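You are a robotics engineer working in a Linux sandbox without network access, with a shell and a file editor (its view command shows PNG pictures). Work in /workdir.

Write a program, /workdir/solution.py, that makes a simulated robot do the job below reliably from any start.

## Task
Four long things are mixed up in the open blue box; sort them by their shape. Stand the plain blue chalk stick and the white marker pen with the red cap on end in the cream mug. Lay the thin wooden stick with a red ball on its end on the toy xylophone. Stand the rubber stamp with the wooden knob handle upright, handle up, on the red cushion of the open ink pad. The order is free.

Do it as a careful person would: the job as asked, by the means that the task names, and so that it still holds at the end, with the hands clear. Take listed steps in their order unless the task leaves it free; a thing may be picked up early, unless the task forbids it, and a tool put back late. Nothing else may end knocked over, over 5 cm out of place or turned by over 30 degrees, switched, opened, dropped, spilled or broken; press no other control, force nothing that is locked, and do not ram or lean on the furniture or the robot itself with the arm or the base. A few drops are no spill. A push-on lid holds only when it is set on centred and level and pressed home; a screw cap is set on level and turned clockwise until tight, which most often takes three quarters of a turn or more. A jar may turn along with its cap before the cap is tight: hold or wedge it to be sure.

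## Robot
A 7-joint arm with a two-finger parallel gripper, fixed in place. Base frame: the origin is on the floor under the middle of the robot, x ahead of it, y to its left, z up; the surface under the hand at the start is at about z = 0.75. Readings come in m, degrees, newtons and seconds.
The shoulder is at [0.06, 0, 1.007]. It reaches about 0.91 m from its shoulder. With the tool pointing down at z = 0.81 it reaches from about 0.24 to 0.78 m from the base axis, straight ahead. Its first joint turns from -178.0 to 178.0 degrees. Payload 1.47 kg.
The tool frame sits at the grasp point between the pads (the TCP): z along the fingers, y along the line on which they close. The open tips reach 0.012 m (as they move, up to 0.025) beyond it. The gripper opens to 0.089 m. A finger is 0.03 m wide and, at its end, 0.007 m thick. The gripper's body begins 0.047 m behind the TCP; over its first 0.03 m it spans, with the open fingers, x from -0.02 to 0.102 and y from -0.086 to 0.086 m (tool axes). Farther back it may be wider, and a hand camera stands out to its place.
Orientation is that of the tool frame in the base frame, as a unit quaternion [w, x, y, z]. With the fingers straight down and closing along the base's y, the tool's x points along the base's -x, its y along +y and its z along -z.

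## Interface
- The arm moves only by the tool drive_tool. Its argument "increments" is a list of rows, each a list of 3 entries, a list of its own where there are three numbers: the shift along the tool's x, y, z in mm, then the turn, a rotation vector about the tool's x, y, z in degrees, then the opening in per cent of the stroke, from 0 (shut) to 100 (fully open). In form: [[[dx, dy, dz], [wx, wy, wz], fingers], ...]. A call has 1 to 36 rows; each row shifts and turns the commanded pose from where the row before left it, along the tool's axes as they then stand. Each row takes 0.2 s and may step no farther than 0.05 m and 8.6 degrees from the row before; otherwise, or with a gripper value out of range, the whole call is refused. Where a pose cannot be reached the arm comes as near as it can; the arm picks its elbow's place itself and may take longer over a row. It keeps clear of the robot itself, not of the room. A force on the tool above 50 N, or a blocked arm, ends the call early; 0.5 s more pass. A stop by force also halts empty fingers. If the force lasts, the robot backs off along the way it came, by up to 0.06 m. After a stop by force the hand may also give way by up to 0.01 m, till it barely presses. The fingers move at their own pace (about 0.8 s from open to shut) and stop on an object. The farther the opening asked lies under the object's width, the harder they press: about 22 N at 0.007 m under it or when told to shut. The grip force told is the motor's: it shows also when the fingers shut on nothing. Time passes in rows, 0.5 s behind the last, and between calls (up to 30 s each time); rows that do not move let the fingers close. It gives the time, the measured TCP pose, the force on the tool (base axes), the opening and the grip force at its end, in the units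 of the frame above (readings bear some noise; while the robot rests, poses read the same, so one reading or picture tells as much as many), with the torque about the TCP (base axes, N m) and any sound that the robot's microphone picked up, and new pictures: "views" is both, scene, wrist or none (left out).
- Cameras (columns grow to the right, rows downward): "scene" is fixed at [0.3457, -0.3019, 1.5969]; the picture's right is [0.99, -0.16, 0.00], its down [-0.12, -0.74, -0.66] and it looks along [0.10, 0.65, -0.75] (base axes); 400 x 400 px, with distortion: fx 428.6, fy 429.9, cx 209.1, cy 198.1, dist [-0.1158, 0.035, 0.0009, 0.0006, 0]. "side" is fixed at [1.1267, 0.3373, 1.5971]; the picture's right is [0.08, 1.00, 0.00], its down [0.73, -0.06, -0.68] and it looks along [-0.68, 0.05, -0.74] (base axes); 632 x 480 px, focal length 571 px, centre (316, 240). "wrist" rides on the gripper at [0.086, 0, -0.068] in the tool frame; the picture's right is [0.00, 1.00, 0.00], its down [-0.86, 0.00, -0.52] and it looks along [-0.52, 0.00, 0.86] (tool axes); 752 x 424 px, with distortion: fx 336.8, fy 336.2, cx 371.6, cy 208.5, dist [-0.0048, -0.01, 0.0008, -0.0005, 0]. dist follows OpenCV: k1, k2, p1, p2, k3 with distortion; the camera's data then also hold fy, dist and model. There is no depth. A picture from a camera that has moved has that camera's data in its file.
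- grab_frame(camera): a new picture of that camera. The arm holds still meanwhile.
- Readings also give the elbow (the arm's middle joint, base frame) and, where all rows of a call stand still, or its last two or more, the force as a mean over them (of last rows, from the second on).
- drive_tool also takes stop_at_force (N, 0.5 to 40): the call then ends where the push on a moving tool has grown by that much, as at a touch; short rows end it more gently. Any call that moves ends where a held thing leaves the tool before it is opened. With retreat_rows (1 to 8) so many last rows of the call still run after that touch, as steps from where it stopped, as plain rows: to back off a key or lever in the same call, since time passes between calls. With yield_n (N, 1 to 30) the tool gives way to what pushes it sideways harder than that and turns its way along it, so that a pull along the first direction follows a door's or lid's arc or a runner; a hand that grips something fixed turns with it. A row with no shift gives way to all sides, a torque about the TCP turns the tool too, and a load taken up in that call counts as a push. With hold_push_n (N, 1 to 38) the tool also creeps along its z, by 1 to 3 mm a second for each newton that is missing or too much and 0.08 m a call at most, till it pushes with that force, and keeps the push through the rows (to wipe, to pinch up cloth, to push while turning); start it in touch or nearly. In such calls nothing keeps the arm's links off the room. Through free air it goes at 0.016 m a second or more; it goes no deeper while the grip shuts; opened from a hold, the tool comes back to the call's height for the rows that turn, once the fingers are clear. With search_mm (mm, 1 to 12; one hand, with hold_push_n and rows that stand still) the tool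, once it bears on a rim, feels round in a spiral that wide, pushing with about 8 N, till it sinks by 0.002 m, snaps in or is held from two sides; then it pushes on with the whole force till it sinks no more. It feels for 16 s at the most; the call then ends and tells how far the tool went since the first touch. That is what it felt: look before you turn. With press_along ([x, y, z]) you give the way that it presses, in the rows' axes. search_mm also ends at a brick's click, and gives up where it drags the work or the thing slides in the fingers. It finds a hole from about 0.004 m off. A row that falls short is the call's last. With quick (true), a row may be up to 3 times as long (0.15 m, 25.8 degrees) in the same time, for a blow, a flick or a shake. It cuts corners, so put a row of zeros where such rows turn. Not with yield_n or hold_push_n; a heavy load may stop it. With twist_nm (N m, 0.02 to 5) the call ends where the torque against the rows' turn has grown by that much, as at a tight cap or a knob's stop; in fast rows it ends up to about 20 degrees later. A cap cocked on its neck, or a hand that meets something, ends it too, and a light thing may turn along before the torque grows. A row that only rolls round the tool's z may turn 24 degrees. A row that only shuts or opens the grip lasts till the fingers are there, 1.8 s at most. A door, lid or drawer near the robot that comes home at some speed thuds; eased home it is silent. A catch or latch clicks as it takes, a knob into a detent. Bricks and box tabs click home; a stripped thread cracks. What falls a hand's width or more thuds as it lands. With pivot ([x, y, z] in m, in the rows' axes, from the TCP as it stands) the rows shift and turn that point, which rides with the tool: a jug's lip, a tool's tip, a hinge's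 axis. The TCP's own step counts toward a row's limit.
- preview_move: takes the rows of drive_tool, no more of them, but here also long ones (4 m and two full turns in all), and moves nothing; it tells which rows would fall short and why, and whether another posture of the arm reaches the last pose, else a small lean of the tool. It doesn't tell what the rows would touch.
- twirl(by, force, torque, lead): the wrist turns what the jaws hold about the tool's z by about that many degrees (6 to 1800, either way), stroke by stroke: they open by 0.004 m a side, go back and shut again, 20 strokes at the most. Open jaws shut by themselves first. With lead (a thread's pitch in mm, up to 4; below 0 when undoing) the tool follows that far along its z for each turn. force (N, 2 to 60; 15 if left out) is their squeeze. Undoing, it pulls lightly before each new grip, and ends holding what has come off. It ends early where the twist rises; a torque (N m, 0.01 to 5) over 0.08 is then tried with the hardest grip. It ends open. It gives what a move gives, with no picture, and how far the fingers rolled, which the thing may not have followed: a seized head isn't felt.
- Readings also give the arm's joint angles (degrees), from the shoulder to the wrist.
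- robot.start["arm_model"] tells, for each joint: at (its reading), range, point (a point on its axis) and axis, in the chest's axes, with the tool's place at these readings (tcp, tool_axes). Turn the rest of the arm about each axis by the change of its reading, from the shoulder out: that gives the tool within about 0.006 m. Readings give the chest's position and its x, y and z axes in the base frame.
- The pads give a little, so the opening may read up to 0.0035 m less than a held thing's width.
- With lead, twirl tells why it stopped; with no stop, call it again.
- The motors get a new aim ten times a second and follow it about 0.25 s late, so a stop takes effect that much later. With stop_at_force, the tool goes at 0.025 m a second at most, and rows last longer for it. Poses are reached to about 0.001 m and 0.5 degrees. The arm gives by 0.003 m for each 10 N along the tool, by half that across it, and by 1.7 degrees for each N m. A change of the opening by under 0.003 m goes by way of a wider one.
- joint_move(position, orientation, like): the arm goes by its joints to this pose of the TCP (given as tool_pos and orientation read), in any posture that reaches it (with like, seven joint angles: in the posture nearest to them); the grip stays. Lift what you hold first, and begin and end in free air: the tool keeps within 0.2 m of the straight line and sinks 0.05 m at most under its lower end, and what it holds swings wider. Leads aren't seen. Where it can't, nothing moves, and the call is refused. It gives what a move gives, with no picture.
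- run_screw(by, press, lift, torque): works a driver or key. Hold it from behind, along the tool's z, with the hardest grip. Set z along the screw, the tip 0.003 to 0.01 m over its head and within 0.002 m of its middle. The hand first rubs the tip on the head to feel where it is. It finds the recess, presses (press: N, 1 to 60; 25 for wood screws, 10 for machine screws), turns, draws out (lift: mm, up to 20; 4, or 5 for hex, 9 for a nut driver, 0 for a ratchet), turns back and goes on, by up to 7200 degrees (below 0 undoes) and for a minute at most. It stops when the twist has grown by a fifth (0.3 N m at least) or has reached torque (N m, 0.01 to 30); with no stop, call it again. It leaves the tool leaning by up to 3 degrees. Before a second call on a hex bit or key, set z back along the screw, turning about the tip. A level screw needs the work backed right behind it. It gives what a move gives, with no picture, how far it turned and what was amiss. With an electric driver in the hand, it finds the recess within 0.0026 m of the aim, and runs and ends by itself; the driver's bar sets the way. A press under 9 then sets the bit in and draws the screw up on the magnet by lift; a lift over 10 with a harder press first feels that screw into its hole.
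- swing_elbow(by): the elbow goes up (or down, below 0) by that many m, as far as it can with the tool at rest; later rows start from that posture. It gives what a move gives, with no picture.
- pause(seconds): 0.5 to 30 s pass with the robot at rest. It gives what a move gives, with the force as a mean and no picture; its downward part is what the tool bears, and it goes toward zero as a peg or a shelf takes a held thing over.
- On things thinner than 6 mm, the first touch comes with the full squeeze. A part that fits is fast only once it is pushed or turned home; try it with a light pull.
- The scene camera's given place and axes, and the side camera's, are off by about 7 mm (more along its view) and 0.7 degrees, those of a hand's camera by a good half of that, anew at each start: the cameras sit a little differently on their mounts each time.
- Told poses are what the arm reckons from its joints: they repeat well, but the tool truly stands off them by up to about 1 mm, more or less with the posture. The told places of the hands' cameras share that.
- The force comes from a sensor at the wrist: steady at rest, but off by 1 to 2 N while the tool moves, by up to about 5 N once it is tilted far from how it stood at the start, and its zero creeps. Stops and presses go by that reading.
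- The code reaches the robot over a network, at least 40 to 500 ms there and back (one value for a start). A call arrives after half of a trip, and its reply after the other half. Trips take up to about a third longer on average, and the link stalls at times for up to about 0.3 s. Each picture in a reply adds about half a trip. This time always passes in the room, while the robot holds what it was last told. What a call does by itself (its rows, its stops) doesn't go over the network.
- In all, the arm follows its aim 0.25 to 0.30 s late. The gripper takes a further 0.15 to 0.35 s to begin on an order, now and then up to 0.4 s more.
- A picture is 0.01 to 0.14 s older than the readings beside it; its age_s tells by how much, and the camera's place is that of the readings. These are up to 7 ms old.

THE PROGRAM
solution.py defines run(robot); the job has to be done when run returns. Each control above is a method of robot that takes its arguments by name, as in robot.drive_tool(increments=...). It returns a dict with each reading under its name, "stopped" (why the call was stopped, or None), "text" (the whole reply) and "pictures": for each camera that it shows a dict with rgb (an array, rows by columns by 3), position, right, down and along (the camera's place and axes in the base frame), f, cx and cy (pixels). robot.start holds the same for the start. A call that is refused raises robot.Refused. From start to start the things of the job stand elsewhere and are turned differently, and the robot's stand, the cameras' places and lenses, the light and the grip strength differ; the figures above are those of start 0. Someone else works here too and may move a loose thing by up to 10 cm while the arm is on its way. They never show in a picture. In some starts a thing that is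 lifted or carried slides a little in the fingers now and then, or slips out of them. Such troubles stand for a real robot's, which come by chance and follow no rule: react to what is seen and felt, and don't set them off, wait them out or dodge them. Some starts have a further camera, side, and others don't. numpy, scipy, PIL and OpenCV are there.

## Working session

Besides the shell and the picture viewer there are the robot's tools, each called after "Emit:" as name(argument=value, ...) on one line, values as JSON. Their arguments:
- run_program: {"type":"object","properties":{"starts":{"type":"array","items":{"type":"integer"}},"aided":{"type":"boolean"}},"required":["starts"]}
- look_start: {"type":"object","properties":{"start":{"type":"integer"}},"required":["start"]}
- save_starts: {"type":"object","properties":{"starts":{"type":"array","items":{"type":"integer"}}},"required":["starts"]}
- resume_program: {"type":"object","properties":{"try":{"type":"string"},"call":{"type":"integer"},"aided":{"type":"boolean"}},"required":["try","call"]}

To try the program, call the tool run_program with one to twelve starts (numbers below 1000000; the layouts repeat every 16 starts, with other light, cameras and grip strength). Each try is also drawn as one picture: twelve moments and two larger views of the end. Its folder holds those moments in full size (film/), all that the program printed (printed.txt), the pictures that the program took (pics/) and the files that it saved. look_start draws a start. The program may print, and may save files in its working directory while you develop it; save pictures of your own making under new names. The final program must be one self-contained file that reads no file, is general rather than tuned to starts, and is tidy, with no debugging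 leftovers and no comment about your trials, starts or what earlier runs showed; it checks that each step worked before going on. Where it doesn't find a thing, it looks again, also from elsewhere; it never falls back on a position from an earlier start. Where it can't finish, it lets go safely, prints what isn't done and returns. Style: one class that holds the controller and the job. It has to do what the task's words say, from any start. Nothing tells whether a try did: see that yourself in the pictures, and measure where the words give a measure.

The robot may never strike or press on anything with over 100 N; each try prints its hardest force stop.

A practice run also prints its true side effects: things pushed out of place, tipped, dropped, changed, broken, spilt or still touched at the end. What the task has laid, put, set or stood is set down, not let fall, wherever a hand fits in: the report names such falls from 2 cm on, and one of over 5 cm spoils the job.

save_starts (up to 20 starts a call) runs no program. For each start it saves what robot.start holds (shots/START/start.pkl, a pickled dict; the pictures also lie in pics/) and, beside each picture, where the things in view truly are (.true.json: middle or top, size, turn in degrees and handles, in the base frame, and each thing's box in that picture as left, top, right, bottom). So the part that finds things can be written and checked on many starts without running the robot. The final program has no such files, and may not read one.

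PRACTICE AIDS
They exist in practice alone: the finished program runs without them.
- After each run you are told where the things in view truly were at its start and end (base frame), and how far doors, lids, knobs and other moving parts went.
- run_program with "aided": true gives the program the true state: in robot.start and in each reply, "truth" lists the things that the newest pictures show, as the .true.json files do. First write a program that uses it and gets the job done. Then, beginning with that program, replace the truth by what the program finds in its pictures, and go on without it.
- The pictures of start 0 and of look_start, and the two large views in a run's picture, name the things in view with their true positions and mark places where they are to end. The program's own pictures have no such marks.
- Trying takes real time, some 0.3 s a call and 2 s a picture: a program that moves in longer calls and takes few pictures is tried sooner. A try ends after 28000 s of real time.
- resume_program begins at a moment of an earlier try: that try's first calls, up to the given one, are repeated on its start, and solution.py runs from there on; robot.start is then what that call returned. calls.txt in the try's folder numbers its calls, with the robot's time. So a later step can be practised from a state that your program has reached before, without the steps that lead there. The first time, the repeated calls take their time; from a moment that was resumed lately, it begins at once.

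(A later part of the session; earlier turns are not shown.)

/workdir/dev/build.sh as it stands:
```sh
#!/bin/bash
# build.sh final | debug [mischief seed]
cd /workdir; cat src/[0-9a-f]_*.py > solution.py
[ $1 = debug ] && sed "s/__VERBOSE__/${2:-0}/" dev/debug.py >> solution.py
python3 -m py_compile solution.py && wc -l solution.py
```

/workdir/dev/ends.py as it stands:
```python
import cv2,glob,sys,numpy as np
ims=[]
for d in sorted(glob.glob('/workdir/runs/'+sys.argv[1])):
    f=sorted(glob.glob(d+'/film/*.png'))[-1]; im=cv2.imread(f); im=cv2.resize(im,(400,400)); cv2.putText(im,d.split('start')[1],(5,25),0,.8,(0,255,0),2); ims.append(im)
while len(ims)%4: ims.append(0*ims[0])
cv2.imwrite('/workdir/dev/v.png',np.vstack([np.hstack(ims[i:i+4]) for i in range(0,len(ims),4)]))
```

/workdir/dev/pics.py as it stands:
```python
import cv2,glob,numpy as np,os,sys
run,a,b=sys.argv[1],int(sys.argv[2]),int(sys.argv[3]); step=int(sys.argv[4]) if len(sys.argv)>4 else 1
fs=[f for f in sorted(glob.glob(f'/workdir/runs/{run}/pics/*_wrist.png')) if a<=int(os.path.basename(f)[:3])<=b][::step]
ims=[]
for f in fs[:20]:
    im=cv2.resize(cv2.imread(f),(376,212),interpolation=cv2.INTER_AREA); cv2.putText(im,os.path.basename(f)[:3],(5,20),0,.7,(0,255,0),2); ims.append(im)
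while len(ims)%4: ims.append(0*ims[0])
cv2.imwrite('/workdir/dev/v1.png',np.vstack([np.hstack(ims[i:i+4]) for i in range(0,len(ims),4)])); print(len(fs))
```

View /workdir/dev/v.png

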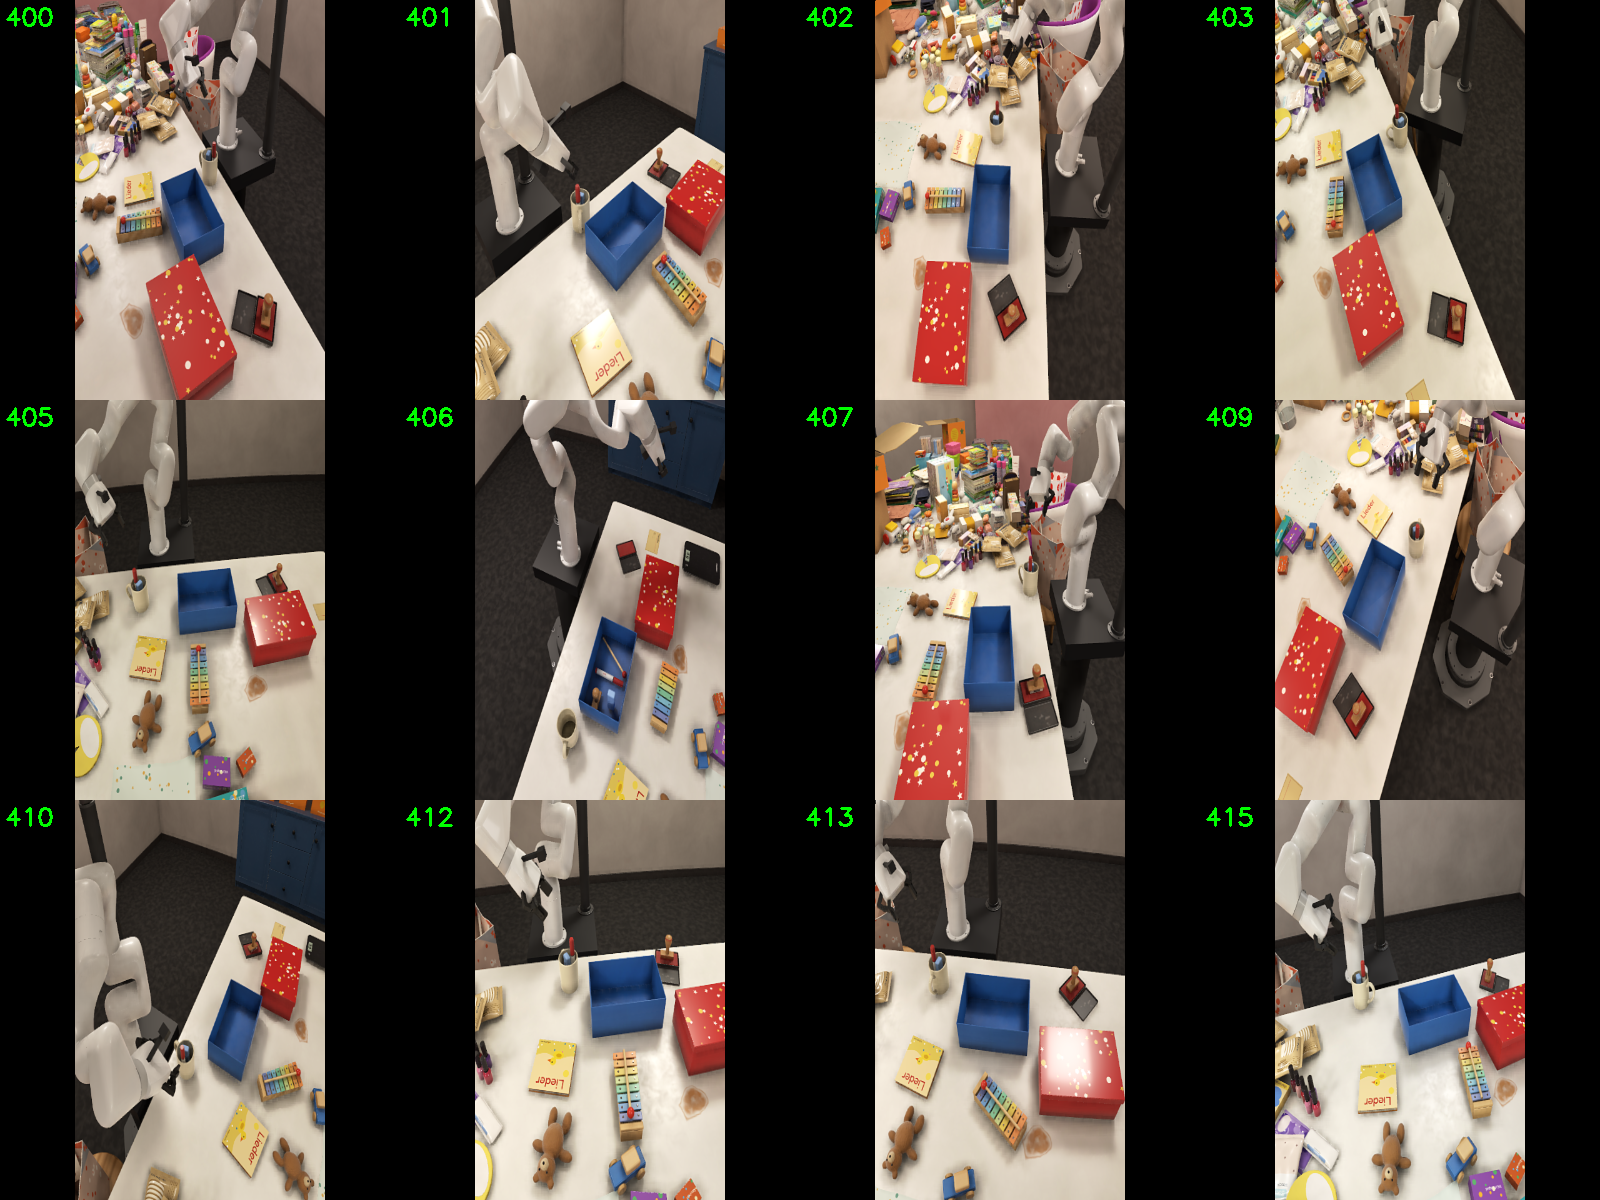

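```bash
cd /workdir; dev/build.sh final; awk 'length>120' solution.py; python3 -m pyflakes solution.py 2>&1 | head
```

```text
1563 solution.py
python3.13: No module named pyflakes
```

Emit:
run_program(starts=[406,496,498,499,500,502,503,504,506,507,510,518])

```text
start 406: the program ran to its end; ended at 460 s after 228 calls; force stops 0; side effects: none; picture: runs/034_start406/film.png
truly, at the start (base frame, m): chalk stick middle [0.485, -0.475, 0.802], turned -90.0 degrees; mug top [0.345, -0.607, 0.757], turned -75.0 degrees; rubber stamp middle [0.42, -0.485, 0.793], turned -90.0 degrees; ink pad top [0.375, 0.127, 0.764], turned -144.0 degrees; marker pen middle [0.45, -0.4, 0.763], turned 0.0 degrees; xylophone mallet middle [0.45, -0.328, 0.765], turned -32.0 degrees; toy xylophone middle [0.701, -0.372, 0.771], turned 175.0 degrees; gift box middle [0.45, -0.4, 0.798], turned -90.0 degrees; mug middle [0.35, -0.624, 0.797], turned -75.0 degrees
truly, at the end (base frame, m): chalk stick middle [0.338, -0.604, 0.805], turned 156.0 degrees; rubber stamp middle [0.373, 0.127, 0.803], turned -142.0 degrees; ink pad top [0.375, 0.127, 0.764], turned -144.0 degrees; marker pen middle [0.355, -0.613, 0.824], turned -46.0 degrees; xylophone mallet middle [0.705, -0.366, 0.802], turned -97.0 degrees; toy xylophone middle [0.701, -0.372, 0.771], turned 175.0 degrees; mug middle [0.348, -0.623, 0.797], turned -74.0 degrees; gift box middle [0.45, -0.4, 0.798], turned -90.0 degrees; song book middle [0.611, -0.68, 0.756], turned -102.0 degrees
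truly, parts that move: rear wheels turns from 0 (shut) to 360 (open) degrees: -0 at the start, -0 to -0 on the way, -0 at the end; front wheels turns from 0 (shut) to 360 (open) degrees: -0 at the start, -0 to -0 on the way, -0 at the end; kitchen scale tare button slides from 0 (shut) to 2 (open) mm: -0 at the start, -0 to -0 on the way, -0 at the end
setback: the way planned for the marker no longer fits
all four things are in their places

start 496: the program ran to its end; ended at 547 s after 238 calls; force stops 0; side effects: none; picture: runs/034_start496/film.png
truly, at the start (base frame, m): chalk stick middle [0.485, 0.275, 0.802], turned -90.0 degrees; rubber stamp middle [0.42, 0.265, 0.793], turned -90.0 degrees; ink pad top [0.34, 0.74, 0.764], turned -135.0 degrees; marker pen middle [0.45, 0.35, 0.763], turned 0.0 degrees; xylophone mallet middle [0.45, 0.422, 0.765], turned -32.0 degrees; toy xylophone middle [0.653, 0.26, 0.771], turned -105.0 degrees; mug middle [0.276, 0.163, 0.797], turned -74.0 degrees; gift box middle [0.45, 0.35, 0.798], turned -90.0 degrees
truly, at the end (base frame, m): chalk stick middle [0.275, 0.175, 0.805], turned -40.0 degrees; rubber stamp middle [0.339, 0.739, 0.803], turned -136.0 degrees; ink pad top [0.34, 0.74, 0.764], turned -135.0 degrees; marker pen middle [0.257, 0.199, 0.824], turned -90.0 degrees; xylophone mallet middle [0.643, 0.262, 0.802], turned 164.0 degrees; toy xylophone middle [0.653, 0.26, 0.771], turned -105.0 degrees; mug middle [0.276, 0.163, 0.797], turned -74.0 degrees; gift box middle [0.45, 0.35, 0.798], turned -90.0 degrees; song book middle [0.611, 0.07, 0.756], turned -102.0 degrees; rice cake bag middle [0.386, -0.239, 0.764], turned -167.0 degrees
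truly, parts that move: rear wheels turns from 0 (shut) to 360 (open) degrees: -0 at the start, -0 to -0 on the way, -0 at the end; front wheels turns from 0 (shut) to 360 (open) degrees: -0 at the start, -0 to -0 on the way, -0 at the end
setback: the mallet has slipped out
setback: the marker has slipped out
all four things are in their places

start 498: the program ran to its end; ended at 433 s after 196 calls; force stops 0; side effects: none; picture: runs/034_start498/film.png
truly, at the start (base frame, m): chalk stick middle [0.485, 0.175, 0.802], turned -90.0 degrees; mug top [0.446, -0.09, 0.757], turned -78.0 degrees; rubber stamp middle [0.42, 0.165, 0.793], turned -90.0 degrees; ink pad top [0.347, 0.535, 0.764], turned -148.0 degrees; marker pen middle [0.45, 0.25, 0.763], turned 0.0 degrees; xylophone mallet middle [0.45, 0.322, 0.765], turned -32.0 degrees; toy xylophone middle [0.681, 0.202, 0.771], turned 94.0 degrees; gift box middle [0.45, 0.25, 0.798], turned -90.0 degrees; gift box lid middle [0.599, 0.57, 0.839], turned -88.0 degrees
truly, at the end (base frame, m): chalk stick middle [0.448, -0.085, 0.805], turned -113.0 degrees; mug top [0.446, -0.09, 0.757], turned -78.0 degrees; rubber stamp middle [0.346, 0.535, 0.803], turned -148.0 degrees; ink pad top [0.347, 0.535, 0.764], turned -148.0 degrees; marker pen middle [0.441, -0.109, 0.824], turned 141.0 degrees; xylophone mallet middle [0.686, 0.203, 0.802], turned -176.0 degrees; toy xylophone middle [0.681, 0.202, 0.771], turned 94.0 degrees; mug middle [0.45, -0.108, 0.797], turned -78.0 degrees; rice cake bag middle [0.386, -0.339, 0.764], turned -167.0 degrees; nail polish bottle cap middle [0.527, -0.339, 0.795], turned -90.0 degrees; nail polish bottle cap middle [0.551, -0.318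, 0.795], turned -90.0 degrees; nail polish bottle cap middle [0.581, -0.267, 0.795], turned -90.0 degrees; nail polish bottle cap middle [0.575, -0.297, 0.795], turned -90.0 degrees; rice cake bag middle [0.452, -0.39, 0.791], turned 179.0 degrees; nail polish bottle middle [0.527, -0.339, 0.786], turned -90.0 degrees; nail polish bottle middle [0.551, -0.318, 0.786], turned -90.0 degrees
truly, parts that move: rear wheels turns from 0 (shut) to 360 (open) degrees: -0 at the start, -0 to -0 on the way, -0 at the end; front wheels turns from 0 (shut) to 360 (open) degrees: -0 at the start, -0 to -0 on the way, -0 at the end
all four things are in their places

start 499: the program ran to its end; ended at 544 s after 221 calls; force stops 0; side effects: none; picture: runs/034_start499/film.png
truly, at the start (base frame, m): chalk stick middle [0.537, -0.219, 0.802], turned -135.0 degrees; mug top [0.318, -0.099, 0.757], turned -56.0 degrees; rubber stamp middle [0.484, -0.18, 0.793], turned -135.0 degrees; ink pad top [0.825, 0.325, 0.764], turned -175.0 degrees; marker pen middle [0.566, -0.141, 0.763], turned -45.0 degrees; xylophone mallet middle [0.617, -0.091, 0.765], turned -77.0 degrees; toy xylophone middle [0.683, -0.287, 0.771], turned 115.0 degrees; mug middle [0.328, -0.114, 0.797], turned -56.0 degrees; gift box middle [0.566, -0.141, 0.798], turned -135.0 degrees
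truly, at the end (base frame, m): chalk stick middle [0.316, -0.104, 0.805], turned -110.0 degrees; mug top [0.318, -0.099, 0.757], turned -56.0 degrees; rubber stamp middle [0.825, 0.326, 0.803], turned 20.0 degrees; ink pad top [0.825, 0.325, 0.764], turned -175.0 degrees; marker pen middle [0.32, -0.078, 0.824], turned -140.0 degrees; xylophone mallet middle [0.688, -0.283, 0.802], turned 23.0 degrees; toy xylophone middle [0.683, -0.287, 0.771], turned 115.0 degrees; mug middle [0.328, -0.114, 0.797], turned -56.0 degrees; gift box middle [0.566, -0.141, 0.798], turned -135.0 degrees; song book middle [0.482, -0.453, 0.756], turned -147.0 degrees
truly, parts that move: rear wheels turns from 0 (shut) to 360 (open) degrees: -0 at the start, -0 to -0 on the way, -0 at the end; front wheels turns from 0 (shut) to 360 (open) degrees: -0 at the start, -0 to -0 on the way, -0 at the end; kitchen scale tare button slides from 0 (shut) to 2 (open) mm: -0 at the start, -0 to -0 on the way, -0 at the end
all four things are in their places

start 500: the program ran to its end; ended at 441 s after 202 calls; force stops 0; side effects: none; picture: runs/034_start500/film.png
truly, at the start (base frame, m): chalk stick middle [0.535, 0.225, 0.802], turned -90.0 degrees; mug top [0.354, -0.068, 0.757], turned 176.0 degrees; rubber stamp middle [0.47, 0.215, 0.793], turned -90.0 degrees; ink pad top [0.349, 0.677, 0.764], turned 77.0 degrees; marker pen middle [0.5, 0.3, 0.763], turned 0.0 degrees; xylophone mallet middle [0.5, 0.372, 0.765], turned -32.0 degrees; toy xylophone middle [0.671, 0.234, 0.771], turned 170.0 degrees; gift box middle [0.5, 0.3, 0.798], turned -90.0 degrees; mug middle [0.336, -0.067, 0.797], turned 176.0 degrees; song book middle [0.661, 0.02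, 0.756], turned -102.0 degrees
truly, at the end (base frame, m): chalk stick middle [0.356, -0.074, 0.805], turned -60.0 degrees; rubber stamp middle [0.348, 0.676, 0.803], turned 76.0 degrees; ink pad top [0.35, 0.677, 0.764], turned 77.0 degrees; marker pen middle [0.341, -0.052, 0.824], turned -86.0 degrees; xylophone mallet middle [0.671, 0.241, 0.802], turned 79.0 degrees; toy xylophone middle [0.671, 0.234, 0.771], turned 170.0 degrees; mug middle [0.336, -0.067, 0.797], turned 176.0 degrees; rice cake bag middle [0.436, -0.289, 0.764], turned -167.0 degrees; rice cake bag middle [0.502, -0.34, 0.791], turned 179.0 degrees; nail polish bottle cap middle [0.577, -0.289, 0.795], turned -90.0 degrees; nail polish bottle cap middle [0.601, -0.268, 0.795], turned -90.0 degrees; nail polish bottle cap middle [0.631, -0.217, 0.795], turned -90.0 degrees; nail polish bottle middle [0.577, -0.289, 0.786], turned -90.0 degrees; nail polish bottle cap middle [0.625, -0.247, 0.795], turned -90.0 degrees; nail polish bottle middle [0.601, -0.268, 0.786], turned -90.0 degrees; nail polish bottle middle [0.631, -0.217, 0.786], turned -90.0 degrees
truly, parts that move: rear wheels turns from 0 (shut) to 360 (open) degrees: -0 at the start, -0 to -0 on the way, -0 at the end; front wheels turns from 0 (shut) to 360 (open) degrees: -0 at the start, -0 to -0 on the way, -0 at the end
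all four things are in their places

start 502: the program ran to its end; ended at 785 s after 392 calls; force stops 0; side effects: none; picture: runs/034_start502/film.png
truly, at the start (base frame, m): chalk stick middle [0.485, -0.475, 0.802], turned -90.0 degrees; mug top [0.345, -0.607, 0.757], turned -75.0 degrees; rubber stamp middle [0.42, -0.485, 0.793], turned -90.0 degrees; ink pad top [0.375, 0.127, 0.764], turned -144.0 degrees; marker pen middle [0.45, -0.4, 0.763], turned 0.0 degrees; xylophone mallet middle [0.45, -0.328, 0.765], turned -32.0 degrees; toy xylophone middle [0.701, -0.372, 0.771], turned 175.0 degrees; gift box middle [0.45, -0.4, 0.798], turned -90.0 degrees; mug middle [0.35, -0.624, 0.797], turned -75.0 degrees
truly, at the end (base frame, m): chalk stick middle [0.339, -0.606, 0.805], turned 156.0 degrees; rubber stamp middle [0.378, 0.127, 0.803], turned -142.0 degrees; ink pad top [0.375, 0.127, 0.764], turned -144.0 degrees; marker pen middle [0.364, -0.616, 0.824], turned -27.0 degrees; xylophone mallet middle [0.682, -0.363, 0.797], turned -6.0 degrees; toy xylophone middle [0.701, -0.372, 0.771], turned 175.0 degrees; mug middle [0.35, -0.624, 0.797], turned -75.0 degrees; gift box middle [0.449, -0.4, 0.798], turned -90.0 degrees; song book middle [0.611, -0.68, 0.756], turned -102.0 degrees
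truly, parts that move: rear wheels turns from 0 (shut) to 360 (open) degrees: -0 at the start, -0 to -0 on the way, -0 at the end; front wheels turns from 0 (shut) to 360 (open) degrees: -0 at the start, -0 to -0 on the way, -0 at the end; kitchen scale tare button slides from 0 (shut) to 2 (open) mm: -0 at the start, -0 to -0 on the way, -0 at the end
setback: the way planned for the chalk no longer fits
setback: the mallet has slipped out
setback: the fingers have missed the marker
setback: a move has ended early: stopped in row 9: the force on the tool changed by as much as was asked; the commanded pose now lies on the row's line, as far along as the tool got
setback: the marker has slipped out
setback: the way planned for the marker no longer fits
setback: the way planned for the marker no longer fits
setback: the fingers have missed the mallet
setback: the fingers have missed the mallet
setback: the fingers have missed the mallet
all four things are in their places

start 503: the program ran to its end; ended at 561 s after 263 calls; force stops 0; side effects: none; picture: runs/034_start503/film.png
truly, at the start (base frame, m): chalk stick middle [0.535, 0.225, 0.802], turned -90.0 degrees; mug top [0.296, -0.047, 0.757], turned -37.0 degrees; rubber stamp middle [0.47, 0.215, 0.793], turned -90.0 degrees; ink pad top [0.332, 0.387, 0.764], turned 10.0 degrees; marker pen middle [0.5, 0.3, 0.763], turned 0.0 degrees; xylophone mallet middle [0.5, 0.372, 0.765], turned -32.0 degrees; toy xylophone middle [0.734, 0.332, 0.771], turned 174.0 degrees; mug middle [0.31, -0.058, 0.797], turned -37.0 degrees; nail polish bottle cap middle [0.631, -0.217, 0.795], turned -90.0 degrees; nail polish bottle cap middle [0.625, -0.247, 0.795], turned -90.0 degrees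; nail polish bottle cap middle [0.601, -0.268, 0.795], turned -90.0 degrees; nail polish bottle cap middle [0.577, -0.289, 0.795], turned -90.0 degrees; nail polish bottle cap middle [0.673, -0.205, 0.795], turned -90.0 degrees; nail polish bottle cap middle [0.658, -0.232, 0.795], turned -90.0 degrees; nail polish bottle middle [0.631, -0.217, 0.786], turned -90.0 degrees; rice cake bag middle [0.436, -0.289, 0.764], turned -167.0 degrees
truly, at the end (base frame, m): chalk stick middle [0.299, -0.042, 0.805], turned -107.0 degrees; mug top [0.296, -0.047, 0.757], turned -37.0 degrees; rubber stamp middle [0.332, 0.388, 0.803], turned 9.0 degrees; ink pad top [0.332, 0.387, 0.764], turned 10.0 degrees; marker pen middle [0.293, -0.066, 0.824], turned 162.0 degrees; xylophone mallet middle [0.728, 0.339, 0.801], turned 83.0 degrees; toy xylophone middle [0.734, 0.332, 0.771], turned 174.0 degrees; mug middle [0.31, -0.058, 0.797], turned -37.0 degrees; rice cake bag middle [0.436, -0.289, 0.764], turned -167.0 degrees; rice cake bag middle [0.502, -0.34, 0.791], turned 179.0 degrees; rice cake bag middle [0.38, -0.439, 0.783], turned -134.0 degrees; bath crayon pack middle [0.332, -0.453, 0.759], turned -155.0 degrees; nail polish bottle cap middle [0.577, -0.289, 0.795], turned -90.0 degrees; nail polish bottle cap middle [0.601, -0.268, 0.795], turned -90.0 degrees; nail polish bottle middle [0.577, -0.289, 0.786], turned -90.0 degrees; nail polish bottle cap middle [0.625, -0.247, 0.795], turned -90.0 degrees
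truly, parts that move: rear wheels turns from 0 (shut) to 360 (open) degrees: -0 at the start, -0 to -0 on the way, -0 at the end; front wheels turns from 0 (shut) to 360 (open) degrees: -0 at the start, -0 to -0 on the way, -0 at the end
setback: the way planned for the marker no longer fits
setback: the way planned for the marker no longer fits
all four things are in their places

start 504: the program ran to its end; ended at 529 s after 233 calls; force stops 0; side effects: none; picture: runs/034_start504/film.png
truly, at the start (base frame, m): chalk stick middle [0.485, 0.225, 0.802], turned -90.0 degrees; mug top [0.233, 0.085, 0.757], turned 73.0 degrees; rubber stamp middle [0.42, 0.215, 0.793], turned -90.0 degrees; ink pad top [0.375, 0.609, 0.764], turned -112.0 degrees; marker pen middle [0.45, 0.3, 0.763], turned 0.0 degrees; xylophone mallet middle [0.45, 0.372, 0.765], turned -32.0 degrees; toy xylophone middle [0.641, 0.319, 0.771], turned 0.0 degrees; mug middle [0.238, 0.102, 0.797], turned 73.0 degrees; song book middle [0.611, 0.02, 0.756], turned -102.0 degrees; nail polish bottle cap middle [0.581, -0.217, 0.795], turned -90.0 degrees; gift box middle [0.45, 0.3, 0.798], turned -90.0 degrees; nail polish bottle cap middle [0.623, -0.205, 0.795], turned -90.0 degrees; nail polish bottle cap middle [0.575, -0.247, 0.795], turned -90.0 degrees; nail polish bottle cap middle [0.608, -0.232, 0.795], turned -90.0 degrees; nail polish bottle cap middle [0.551, -0.268, 0.795], turned -90.0 degrees; nail polish bottle middle [0.581, -0.217, 0.786], turned -90.0 degrees
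truly, at the end (base frame, m): chalk stick middle [0.239, 0.082, 0.805], turned -57.0 degrees; mug top [0.233, 0.085, 0.757], turned 73.0 degrees; rubber stamp middle [0.374, 0.609, 0.803], turned -114.0 degrees; ink pad top [0.375, 0.609, 0.764], turned -112.0 degrees; marker pen middle [0.217, 0.098, 0.824], turned -106.0 degrees; xylophone mallet middle [0.641, 0.313, 0.802], turned 89.0 degrees; toy xylophone middle [0.641, 0.319, 0.771], turned 0.0 degrees; mug middle [0.238, 0.102, 0.797], turned 73.0 degrees; rice cake bag middle [0.386, -0.289, 0.764], turned -167.0 degrees; gift box middle [0.45, 0.3, 0.798], turned -90.0 degrees; song book middle [0.611, 0.02, 0.756], turned -102.0 degrees; nail polish bottle cap middle [0.581, -0.217, 0.795], turned -90.0 degrees; nail polish bottle cap middle [0.527, -0.289, 0.795], turned -90.0 degrees; nail polish bottle cap middle [0.551, -0.268, 0.795], turned -90.0 degrees; nail polish bottle cap middle [0.575, -0.247, 0.795], turned -90.0 degrees; nail polish bottle middle [0.581, -0.217, 0.786], turned -90.0 degrees
truly, parts that move: rear wheels turns from 0 (shut) to 360 (open) degrees: -0 at the start, -0 to -0 on the way, -0 at the end; front wheels turns from 0 (shut) to 360 (open) degrees: -0 at the start, -0 to -0 on the way, -0 at the end; kitchen scale tare button slides from 0 (shut) to 2 (open) mm: -0 at the start, -0 to -0 on the way, -0 at the end
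setback: the way planned for the chalk no longer fits
setback: the mallet has slipped out
all four things are in their places

start 506: the program ran to its end; ended at 520 s after 218 calls; force stops 0; side effects: none; picture: runs/034_start506/film.png
truly, at the start (base frame, m): chalk stick middle [0.485, 0.225, 0.802], turned -90.0 degrees; mug top [0.291, 0.088, 0.757], turned 165.0 degrees; rubber stamp middle [0.42, 0.215, 0.793], turned -90.0 degrees; ink pad top [0.397, 0.734, 0.764], turned 41.0 degrees; marker pen middle [0.45, 0.3, 0.763], turned 0.0 degrees; xylophone mallet middle [0.45, 0.372, 0.765], turned -32.0 degrees; toy xylophone middle [0.697, 0.229, 0.771], turned 127.0 degrees; gift box middle [0.45, 0.3, 0.798], turned -90.0 degrees; gift box lid middle [0.599, 0.62, 0.839], turned -88.0 degrees
truly, at the end (base frame, m): chalk stick middle [0.294, 0.083, 0.805], turned -64.0 degrees; rubber stamp middle [0.398, 0.734, 0.803], turned 56.0 degrees; ink pad top [0.397, 0.734, 0.764], turned 41.0 degrees; marker pen middle [0.285, 0.105, 0.824], turned -91.0 degrees; xylophone mallet middle [0.703, 0.234, 0.802], turned 36.0 degrees; toy xylophone middle [0.697, 0.229, 0.771], turned 128.0 degrees; mug middle [0.274, 0.093, 0.797], turned 165.0 degrees; rice cake bag middle [0.386, -0.289, 0.764], turned -167.0 degrees; song book middle [0.611, 0.02, 0.756], turned -102.0 degrees; nail polish bottle cap middle [0.581, -0.217, 0.795], turned -90.0 degrees; gift box middle [0.45, 0.3, 0.798], turned -90.0 degrees; nail polish bottle cap middle [0.551, -0.268, 0.795], turned -90.0 degrees; nail polish bottle cap middle [0.527, -0.289, 0.795], turned -90.0 degrees; nail polish bottle cap middle [0.575, -0.247, 0.795], turned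 -90.0 degrees; nail polish bottle middle [0.581, -0.217, 0.786], turned -90.0 degrees; nail polish bottle cap middle [0.623, -0.205, 0.795], turned -90.0 degrees
truly, parts that move: rear wheels turns from 0 (shut) to 360 (open) degrees: -0 at the start, -0 to -0 on the way, -0 at the end; front wheels turns from 0 (shut) to 360 (open) degrees: -0 at the start, -0 to -0 on the way, -0 at the end; kitchen scale tare button slides from 0 (shut) to 2 (open) mm: -0 at the start, -0 to -0 on the way, -0 at the end
all four things are in their places

start 507: the program ran to its end; ended at 556 s after 221 calls; force stops 0; side effects: none; picture: runs/034_start507/film.png
truly, at the start (base frame, m): chalk stick middle [0.535, 0.225, 0.802], turned -90.0 degrees; mug top [0.317, -0.084, 0.757], turned -28.0 degrees; rubber stamp middle [0.47, 0.215, 0.793], turned -90.0 degrees; ink pad top [0.278, 0.734, 0.764], turned -91.0 degrees; marker pen middle [0.5, 0.3, 0.763], turned 0.0 degrees; xylophone mallet middle [0.5, 0.372, 0.765], turned -32.0 degrees; toy xylophone middle [0.735, 0.276, 0.771], turned -161.0 degrees; gift box middle [0.5, 0.3, 0.798], turned -90.0 degrees
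truly, at the end (base frame, m): chalk stick middle [0.32, -0.078, 0.805], turned -111.0 degrees; mug top [0.317, -0.084, 0.757], turned -28.0 degrees; rubber stamp middle [0.277, 0.733, 0.803], turned 88.0 degrees; ink pad top [0.278, 0.734, 0.764], turned -91.0 degrees; marker pen middle [0.311, -0.104, 0.824], turned -148.0 degrees; xylophone mallet middle [0.735, 0.282, 0.802], turned -71.0 degrees; toy xylophone middle [0.735, 0.276, 0.771], turned -161.0 degrees; mug middle [0.333, -0.092, 0.797], turned -28.0 degrees; rice cake bag middle [0.436, -0.289, 0.764], turned -167.0 degrees; rice cake bag middle [0.502, -0.34, 0.791], turned 179.0 degrees; rice cake bag middle [0.38, -0.439, 0.783], turned -134.0 degrees; bath crayon pack middle [0.332, -0.453, 0.759], turned -155.0 degrees; nail polish bottle cap middle [0.577, -0.289, 0.795], turned -90.0 degrees; nail polish bottle cap middle [0.601, -0.268, 0.795], turned -90.0 degrees; nail polish bottle middle [0.577, -0.289, 0.786], turned -90.0 degrees; nail polish bottle cap middle [0.625, -0.247, 0.795], turned -90.0 degrees
truly, parts that move: rear wheels turns from 0 (shut) to 360 (open) degrees: -0 at the start, -0 to -0 on the way, -0 at the end; front wheels turns from 0 (shut) to 360 (open) degrees: -0 at the start, -0 to -0 on the way, -0 at the end
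setback: the marker has moved
all four things are in their places

start 510: the program ran to its end; ended at 484 s after 229 calls; force stops 0; side effects: none; picture: runs/034_start510/film.png
truly, at the start (base frame, m): chalk stick middle [0.485, 0.275, 0.802], turned -90.0 degrees; mug top [0.387, 0.102, 0.757], turned -78.0 degrees; rubber stamp middle [0.42, 0.265, 0.793], turned -90.0 degrees; ink pad top [0.326, 0.802, 0.764], turned 70.0 degrees; marker pen middle [0.45, 0.35, 0.763], turned 0.0 degrees; xylophone mallet middle [0.45, 0.422, 0.765], turned -32.0 degrees; toy xylophone middle [0.7, 0.31, 0.771], turned 152.0 degrees
truly, at the end (base frame, m): chalk stick middle [0.389, 0.095, 0.805], turned -62.0 degrees; mug top [0.387, 0.102, 0.757], turned -78.0 degrees; rubber stamp middle [0.327, 0.802, 0.803], turned 85.0 degrees; ink pad top [0.326, 0.803, 0.764], turned 70.0 degrees; marker pen middle [0.379, 0.119, 0.824], turned -43.0 degrees; xylophone mallet middle [0.703, 0.315, 0.801], turned 60.0 degrees; toy xylophone middle [0.7, 0.31, 0.771], turned 152.0 degrees; mug middle [0.391, 0.084, 0.797], turned -78.0 degrees; song book middle [0.611, 0.07, 0.756], turned -102.0 degrees; nail polish bottle cap middle [0.581, -0.167, 0.795], turned -90.0 degrees; nail polish bottle cap middle [0.575, -0.197, 0.795], turned -90.0 degrees; nail polish bottle cap middle [0.551, -0.218, 0.795], turned -90.0 degrees; nail polish bottle cap middle [0.623, -0.155, 0.795], turned -90.0 degrees; nail polish bottle middle [0.581, -0.167, 0.786], turned -90.0 degrees; nail polish bottle cap middle [0.527, -0.239, 0.795], turned -90.0 degrees; nail polish bottle cap middle [0.608, -0.182, 0.795], turned -90.0 degrees
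truly, parts that move: rear wheels turns from 0 (shut) to 360 (open) degrees: -0 at the start, -0 to -0 on the way, -0 at the end; front wheels turns from 0 (shut) to 360 (open) degrees: -0 at the start, -0 to -0 on the way, -0 at the end; kitchen scale tare button slides from 0 (shut) to 2 (open) mm: -0 at the start, -0 to -0 on the way, -0 at the end
setback: the marker has moved
all four things are in their places

start 518: the program ran to its end; ended at 493 s after 238 calls; force stops 0; side effects: none; picture: runs/034_start518/film.png
truly, at the start (base frame, m): chalk stick middle [0.485, -0.475, 0.802], turned -90.0 degrees; rubber stamp middle [0.42, -0.485, 0.793], turned -90.0 degrees; ink pad top [0.375, 0.127, 0.764], turned -144.0 degrees; marker pen middle [0.45, -0.4, 0.763], turned 0.0 degrees; xylophone mallet middle [0.45, -0.328, 0.765], turned -32.0 degrees; toy xylophone middle [0.701, -0.372, 0.771], turned 175.0 degrees; gift box middle [0.45, -0.4, 0.798], turned -90.0 degrees; mug middle [0.35, -0.624, 0.797], turned -75.0 degrees
truly, at the end (base frame, m): chalk stick middle [0.346, -0.602, 0.805], turned -103.0 degrees; mug top [0.345, -0.607, 0.757], turned -75.0 degrees; rubber stamp middle [0.375, 0.127, 0.803], turned -142.0 degrees; ink pad top [0.375, 0.127, 0.764], turned -144.0 degrees; marker pen middle [0.338, -0.628, 0.824], turned -46.0 degrees; xylophone mallet middle [0.703, -0.365, 0.802], turned 84.0 degrees; toy xylophone middle [0.701, -0.372, 0.771], turned 175.0 degrees; mug middle [0.35, -0.624, 0.797], turned -75.0 degrees; gift box middle [0.45, -0.4, 0.798], turned -90.0 degrees; song book middle [0.611, -0.68, 0.756], turned -102.0 degrees
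truly, parts that move: rear wheels turns from 0 (shut) to 360 (open) degrees: -0 at the start, -0 to -0 on the way, -0 at the end; front wheels turns from 0 (shut) to 360 (open) degrees: -0 at the start, -0 to -0 on the way, -0 at the end; kitchen scale tare button slides from 0 (shut) to 2 (open) mm: -0 at the start, -0 to -0 on the way, -0 at the end
setback: the chalk has slipped out
setback: the mallet has slipped out
all four things are in their places
```

```bash
cd /workdir; cp solution.py dev/old/solution_v5.py; ls runs/034_start502/pics/ | grep wrist.png | cut -c1-3 | tr '\n' ' '; python3 dev/pics.py 034_start502 125 200 1
```

```text
000 002 005 007 009 012 015 018 020 023 026 028 031 033 037 039 045 049 052 055 058 060 065 071 073 076 078 082 086 089 092 097 101 103 107 113 116 118 120 123 125 128 131 135 140 142 146 148 150 153 155 157 161 163 170 172 174 176 179 181 184 187 192 194 197 199 202 205 209 211 214 217 223 225 227 229 233 235 243 245 247 249 252 255 259 265 270 272 276 279 281 285 290 292 296 299 301 305 309 311 315 317 320 327 329 331 333 336 339 342 344 346 348 351 358 360 362 364 367 374 376 378 380 383 390 392 394 396 399 401 405 409 411 414 419 421 423 425 428 430 433 435 437 439 441 443 26
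```

View /workdir/dev/v1.png

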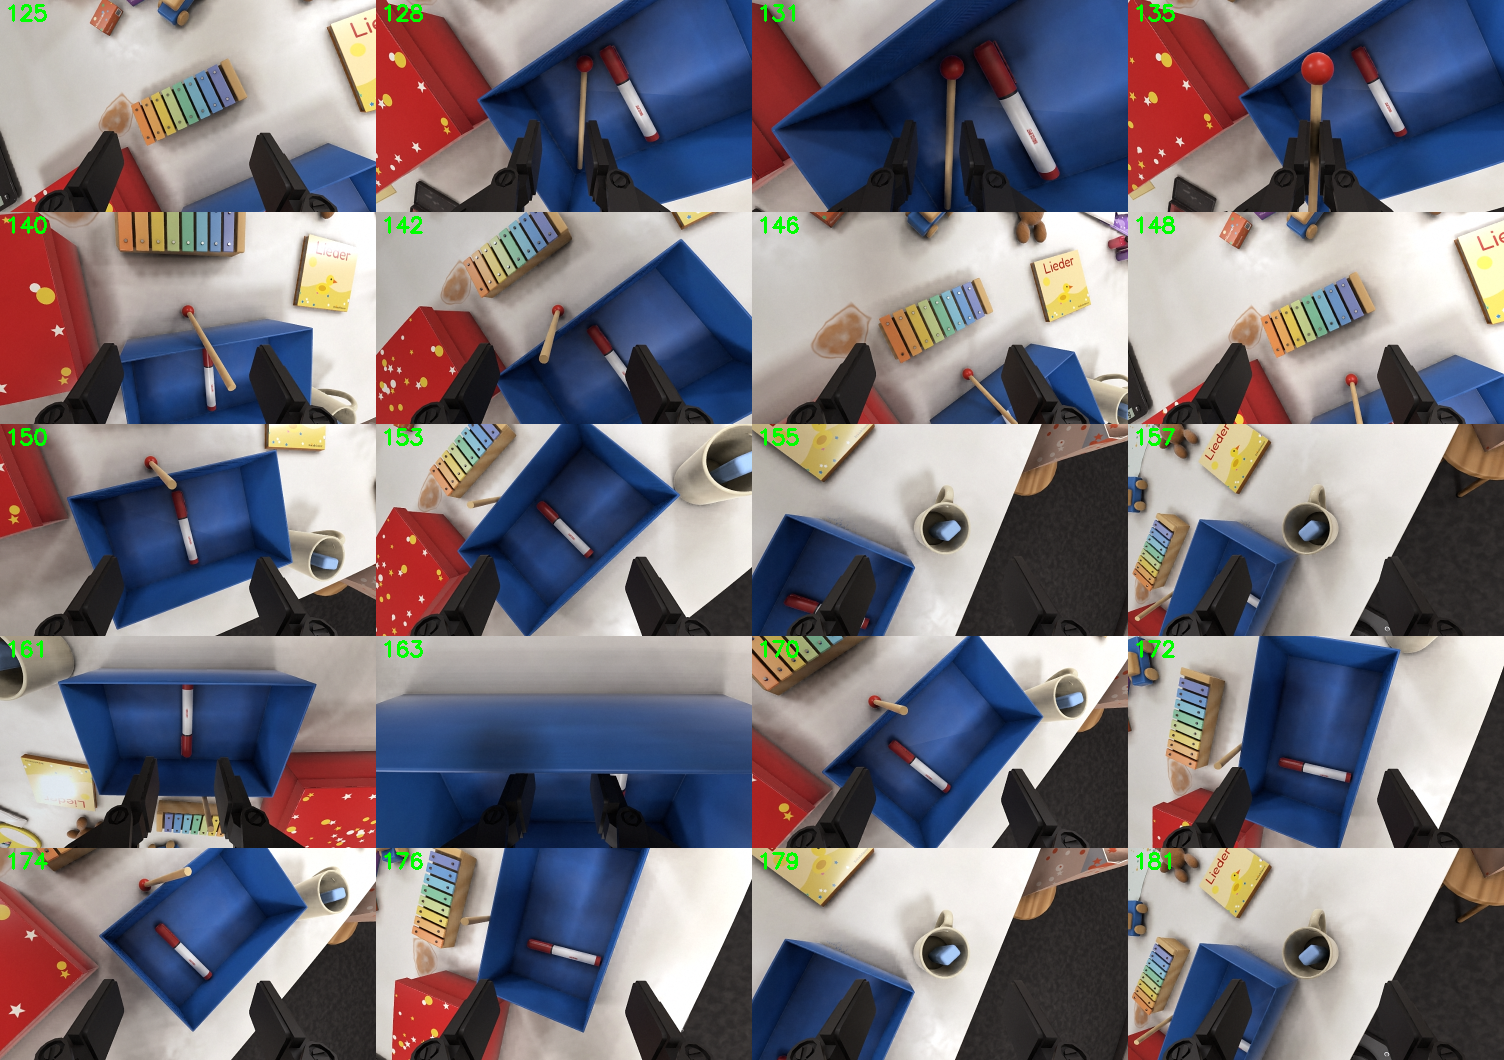

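```bash
cd /workdir; python3 dev/pics.py 034_start502 342 443 2
```

```text
19
```

View /workdir/dev/v1.png

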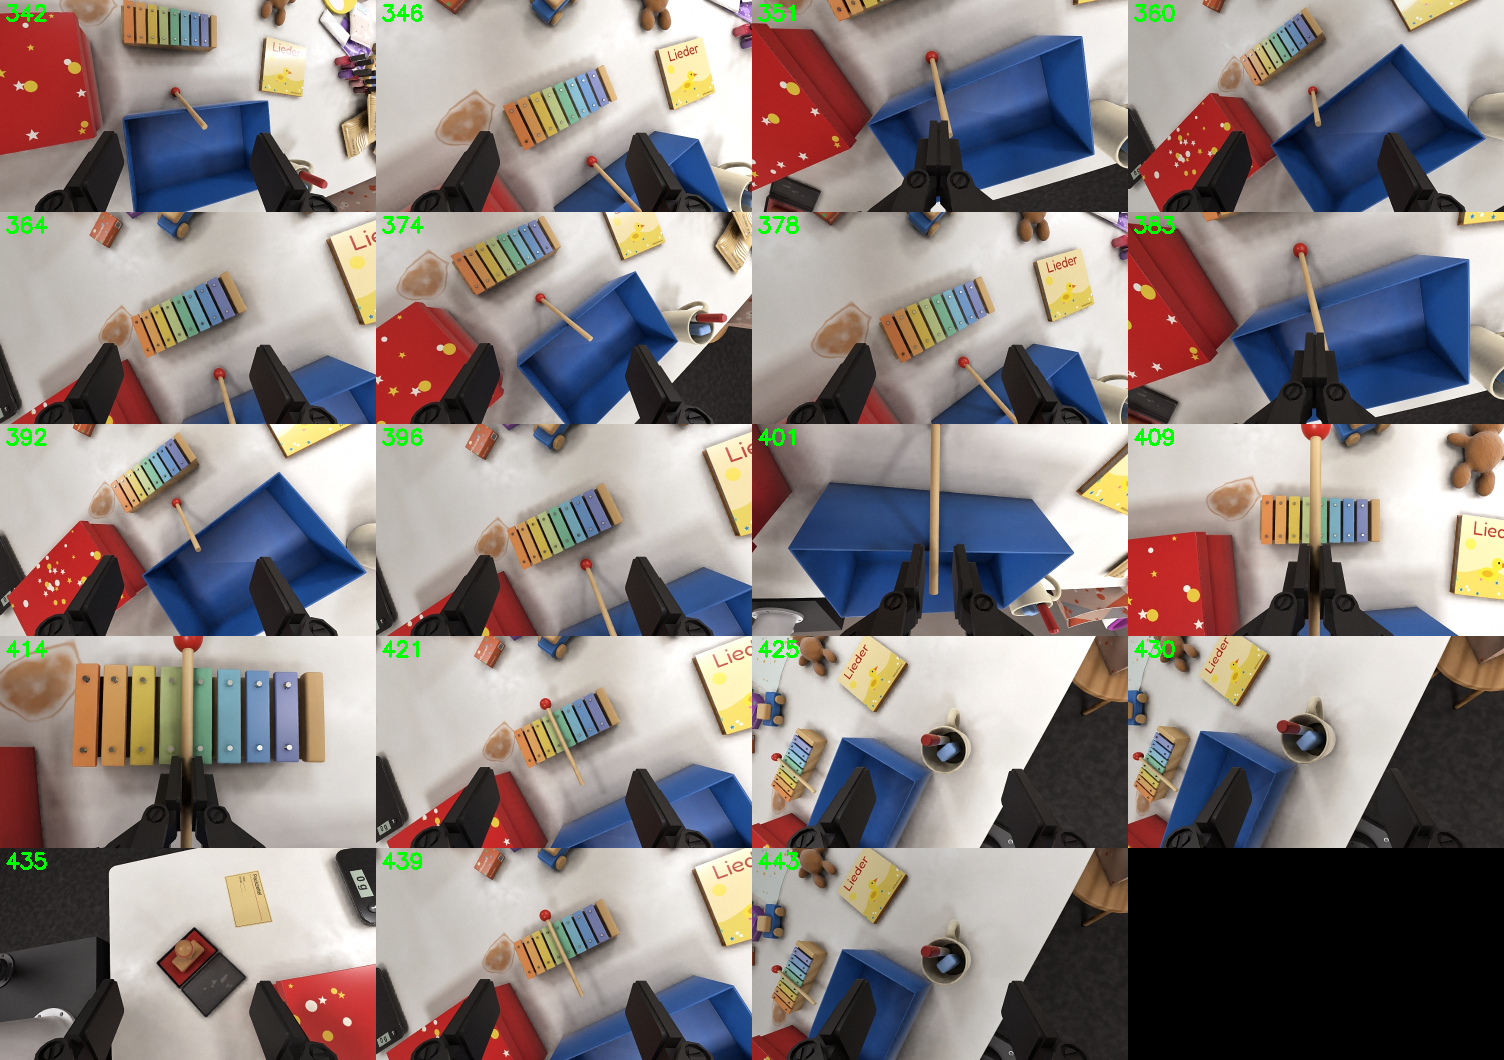

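```bash
cd /workdir; python3 dev/ends.py '034_*'
```

```text
(no output)
```

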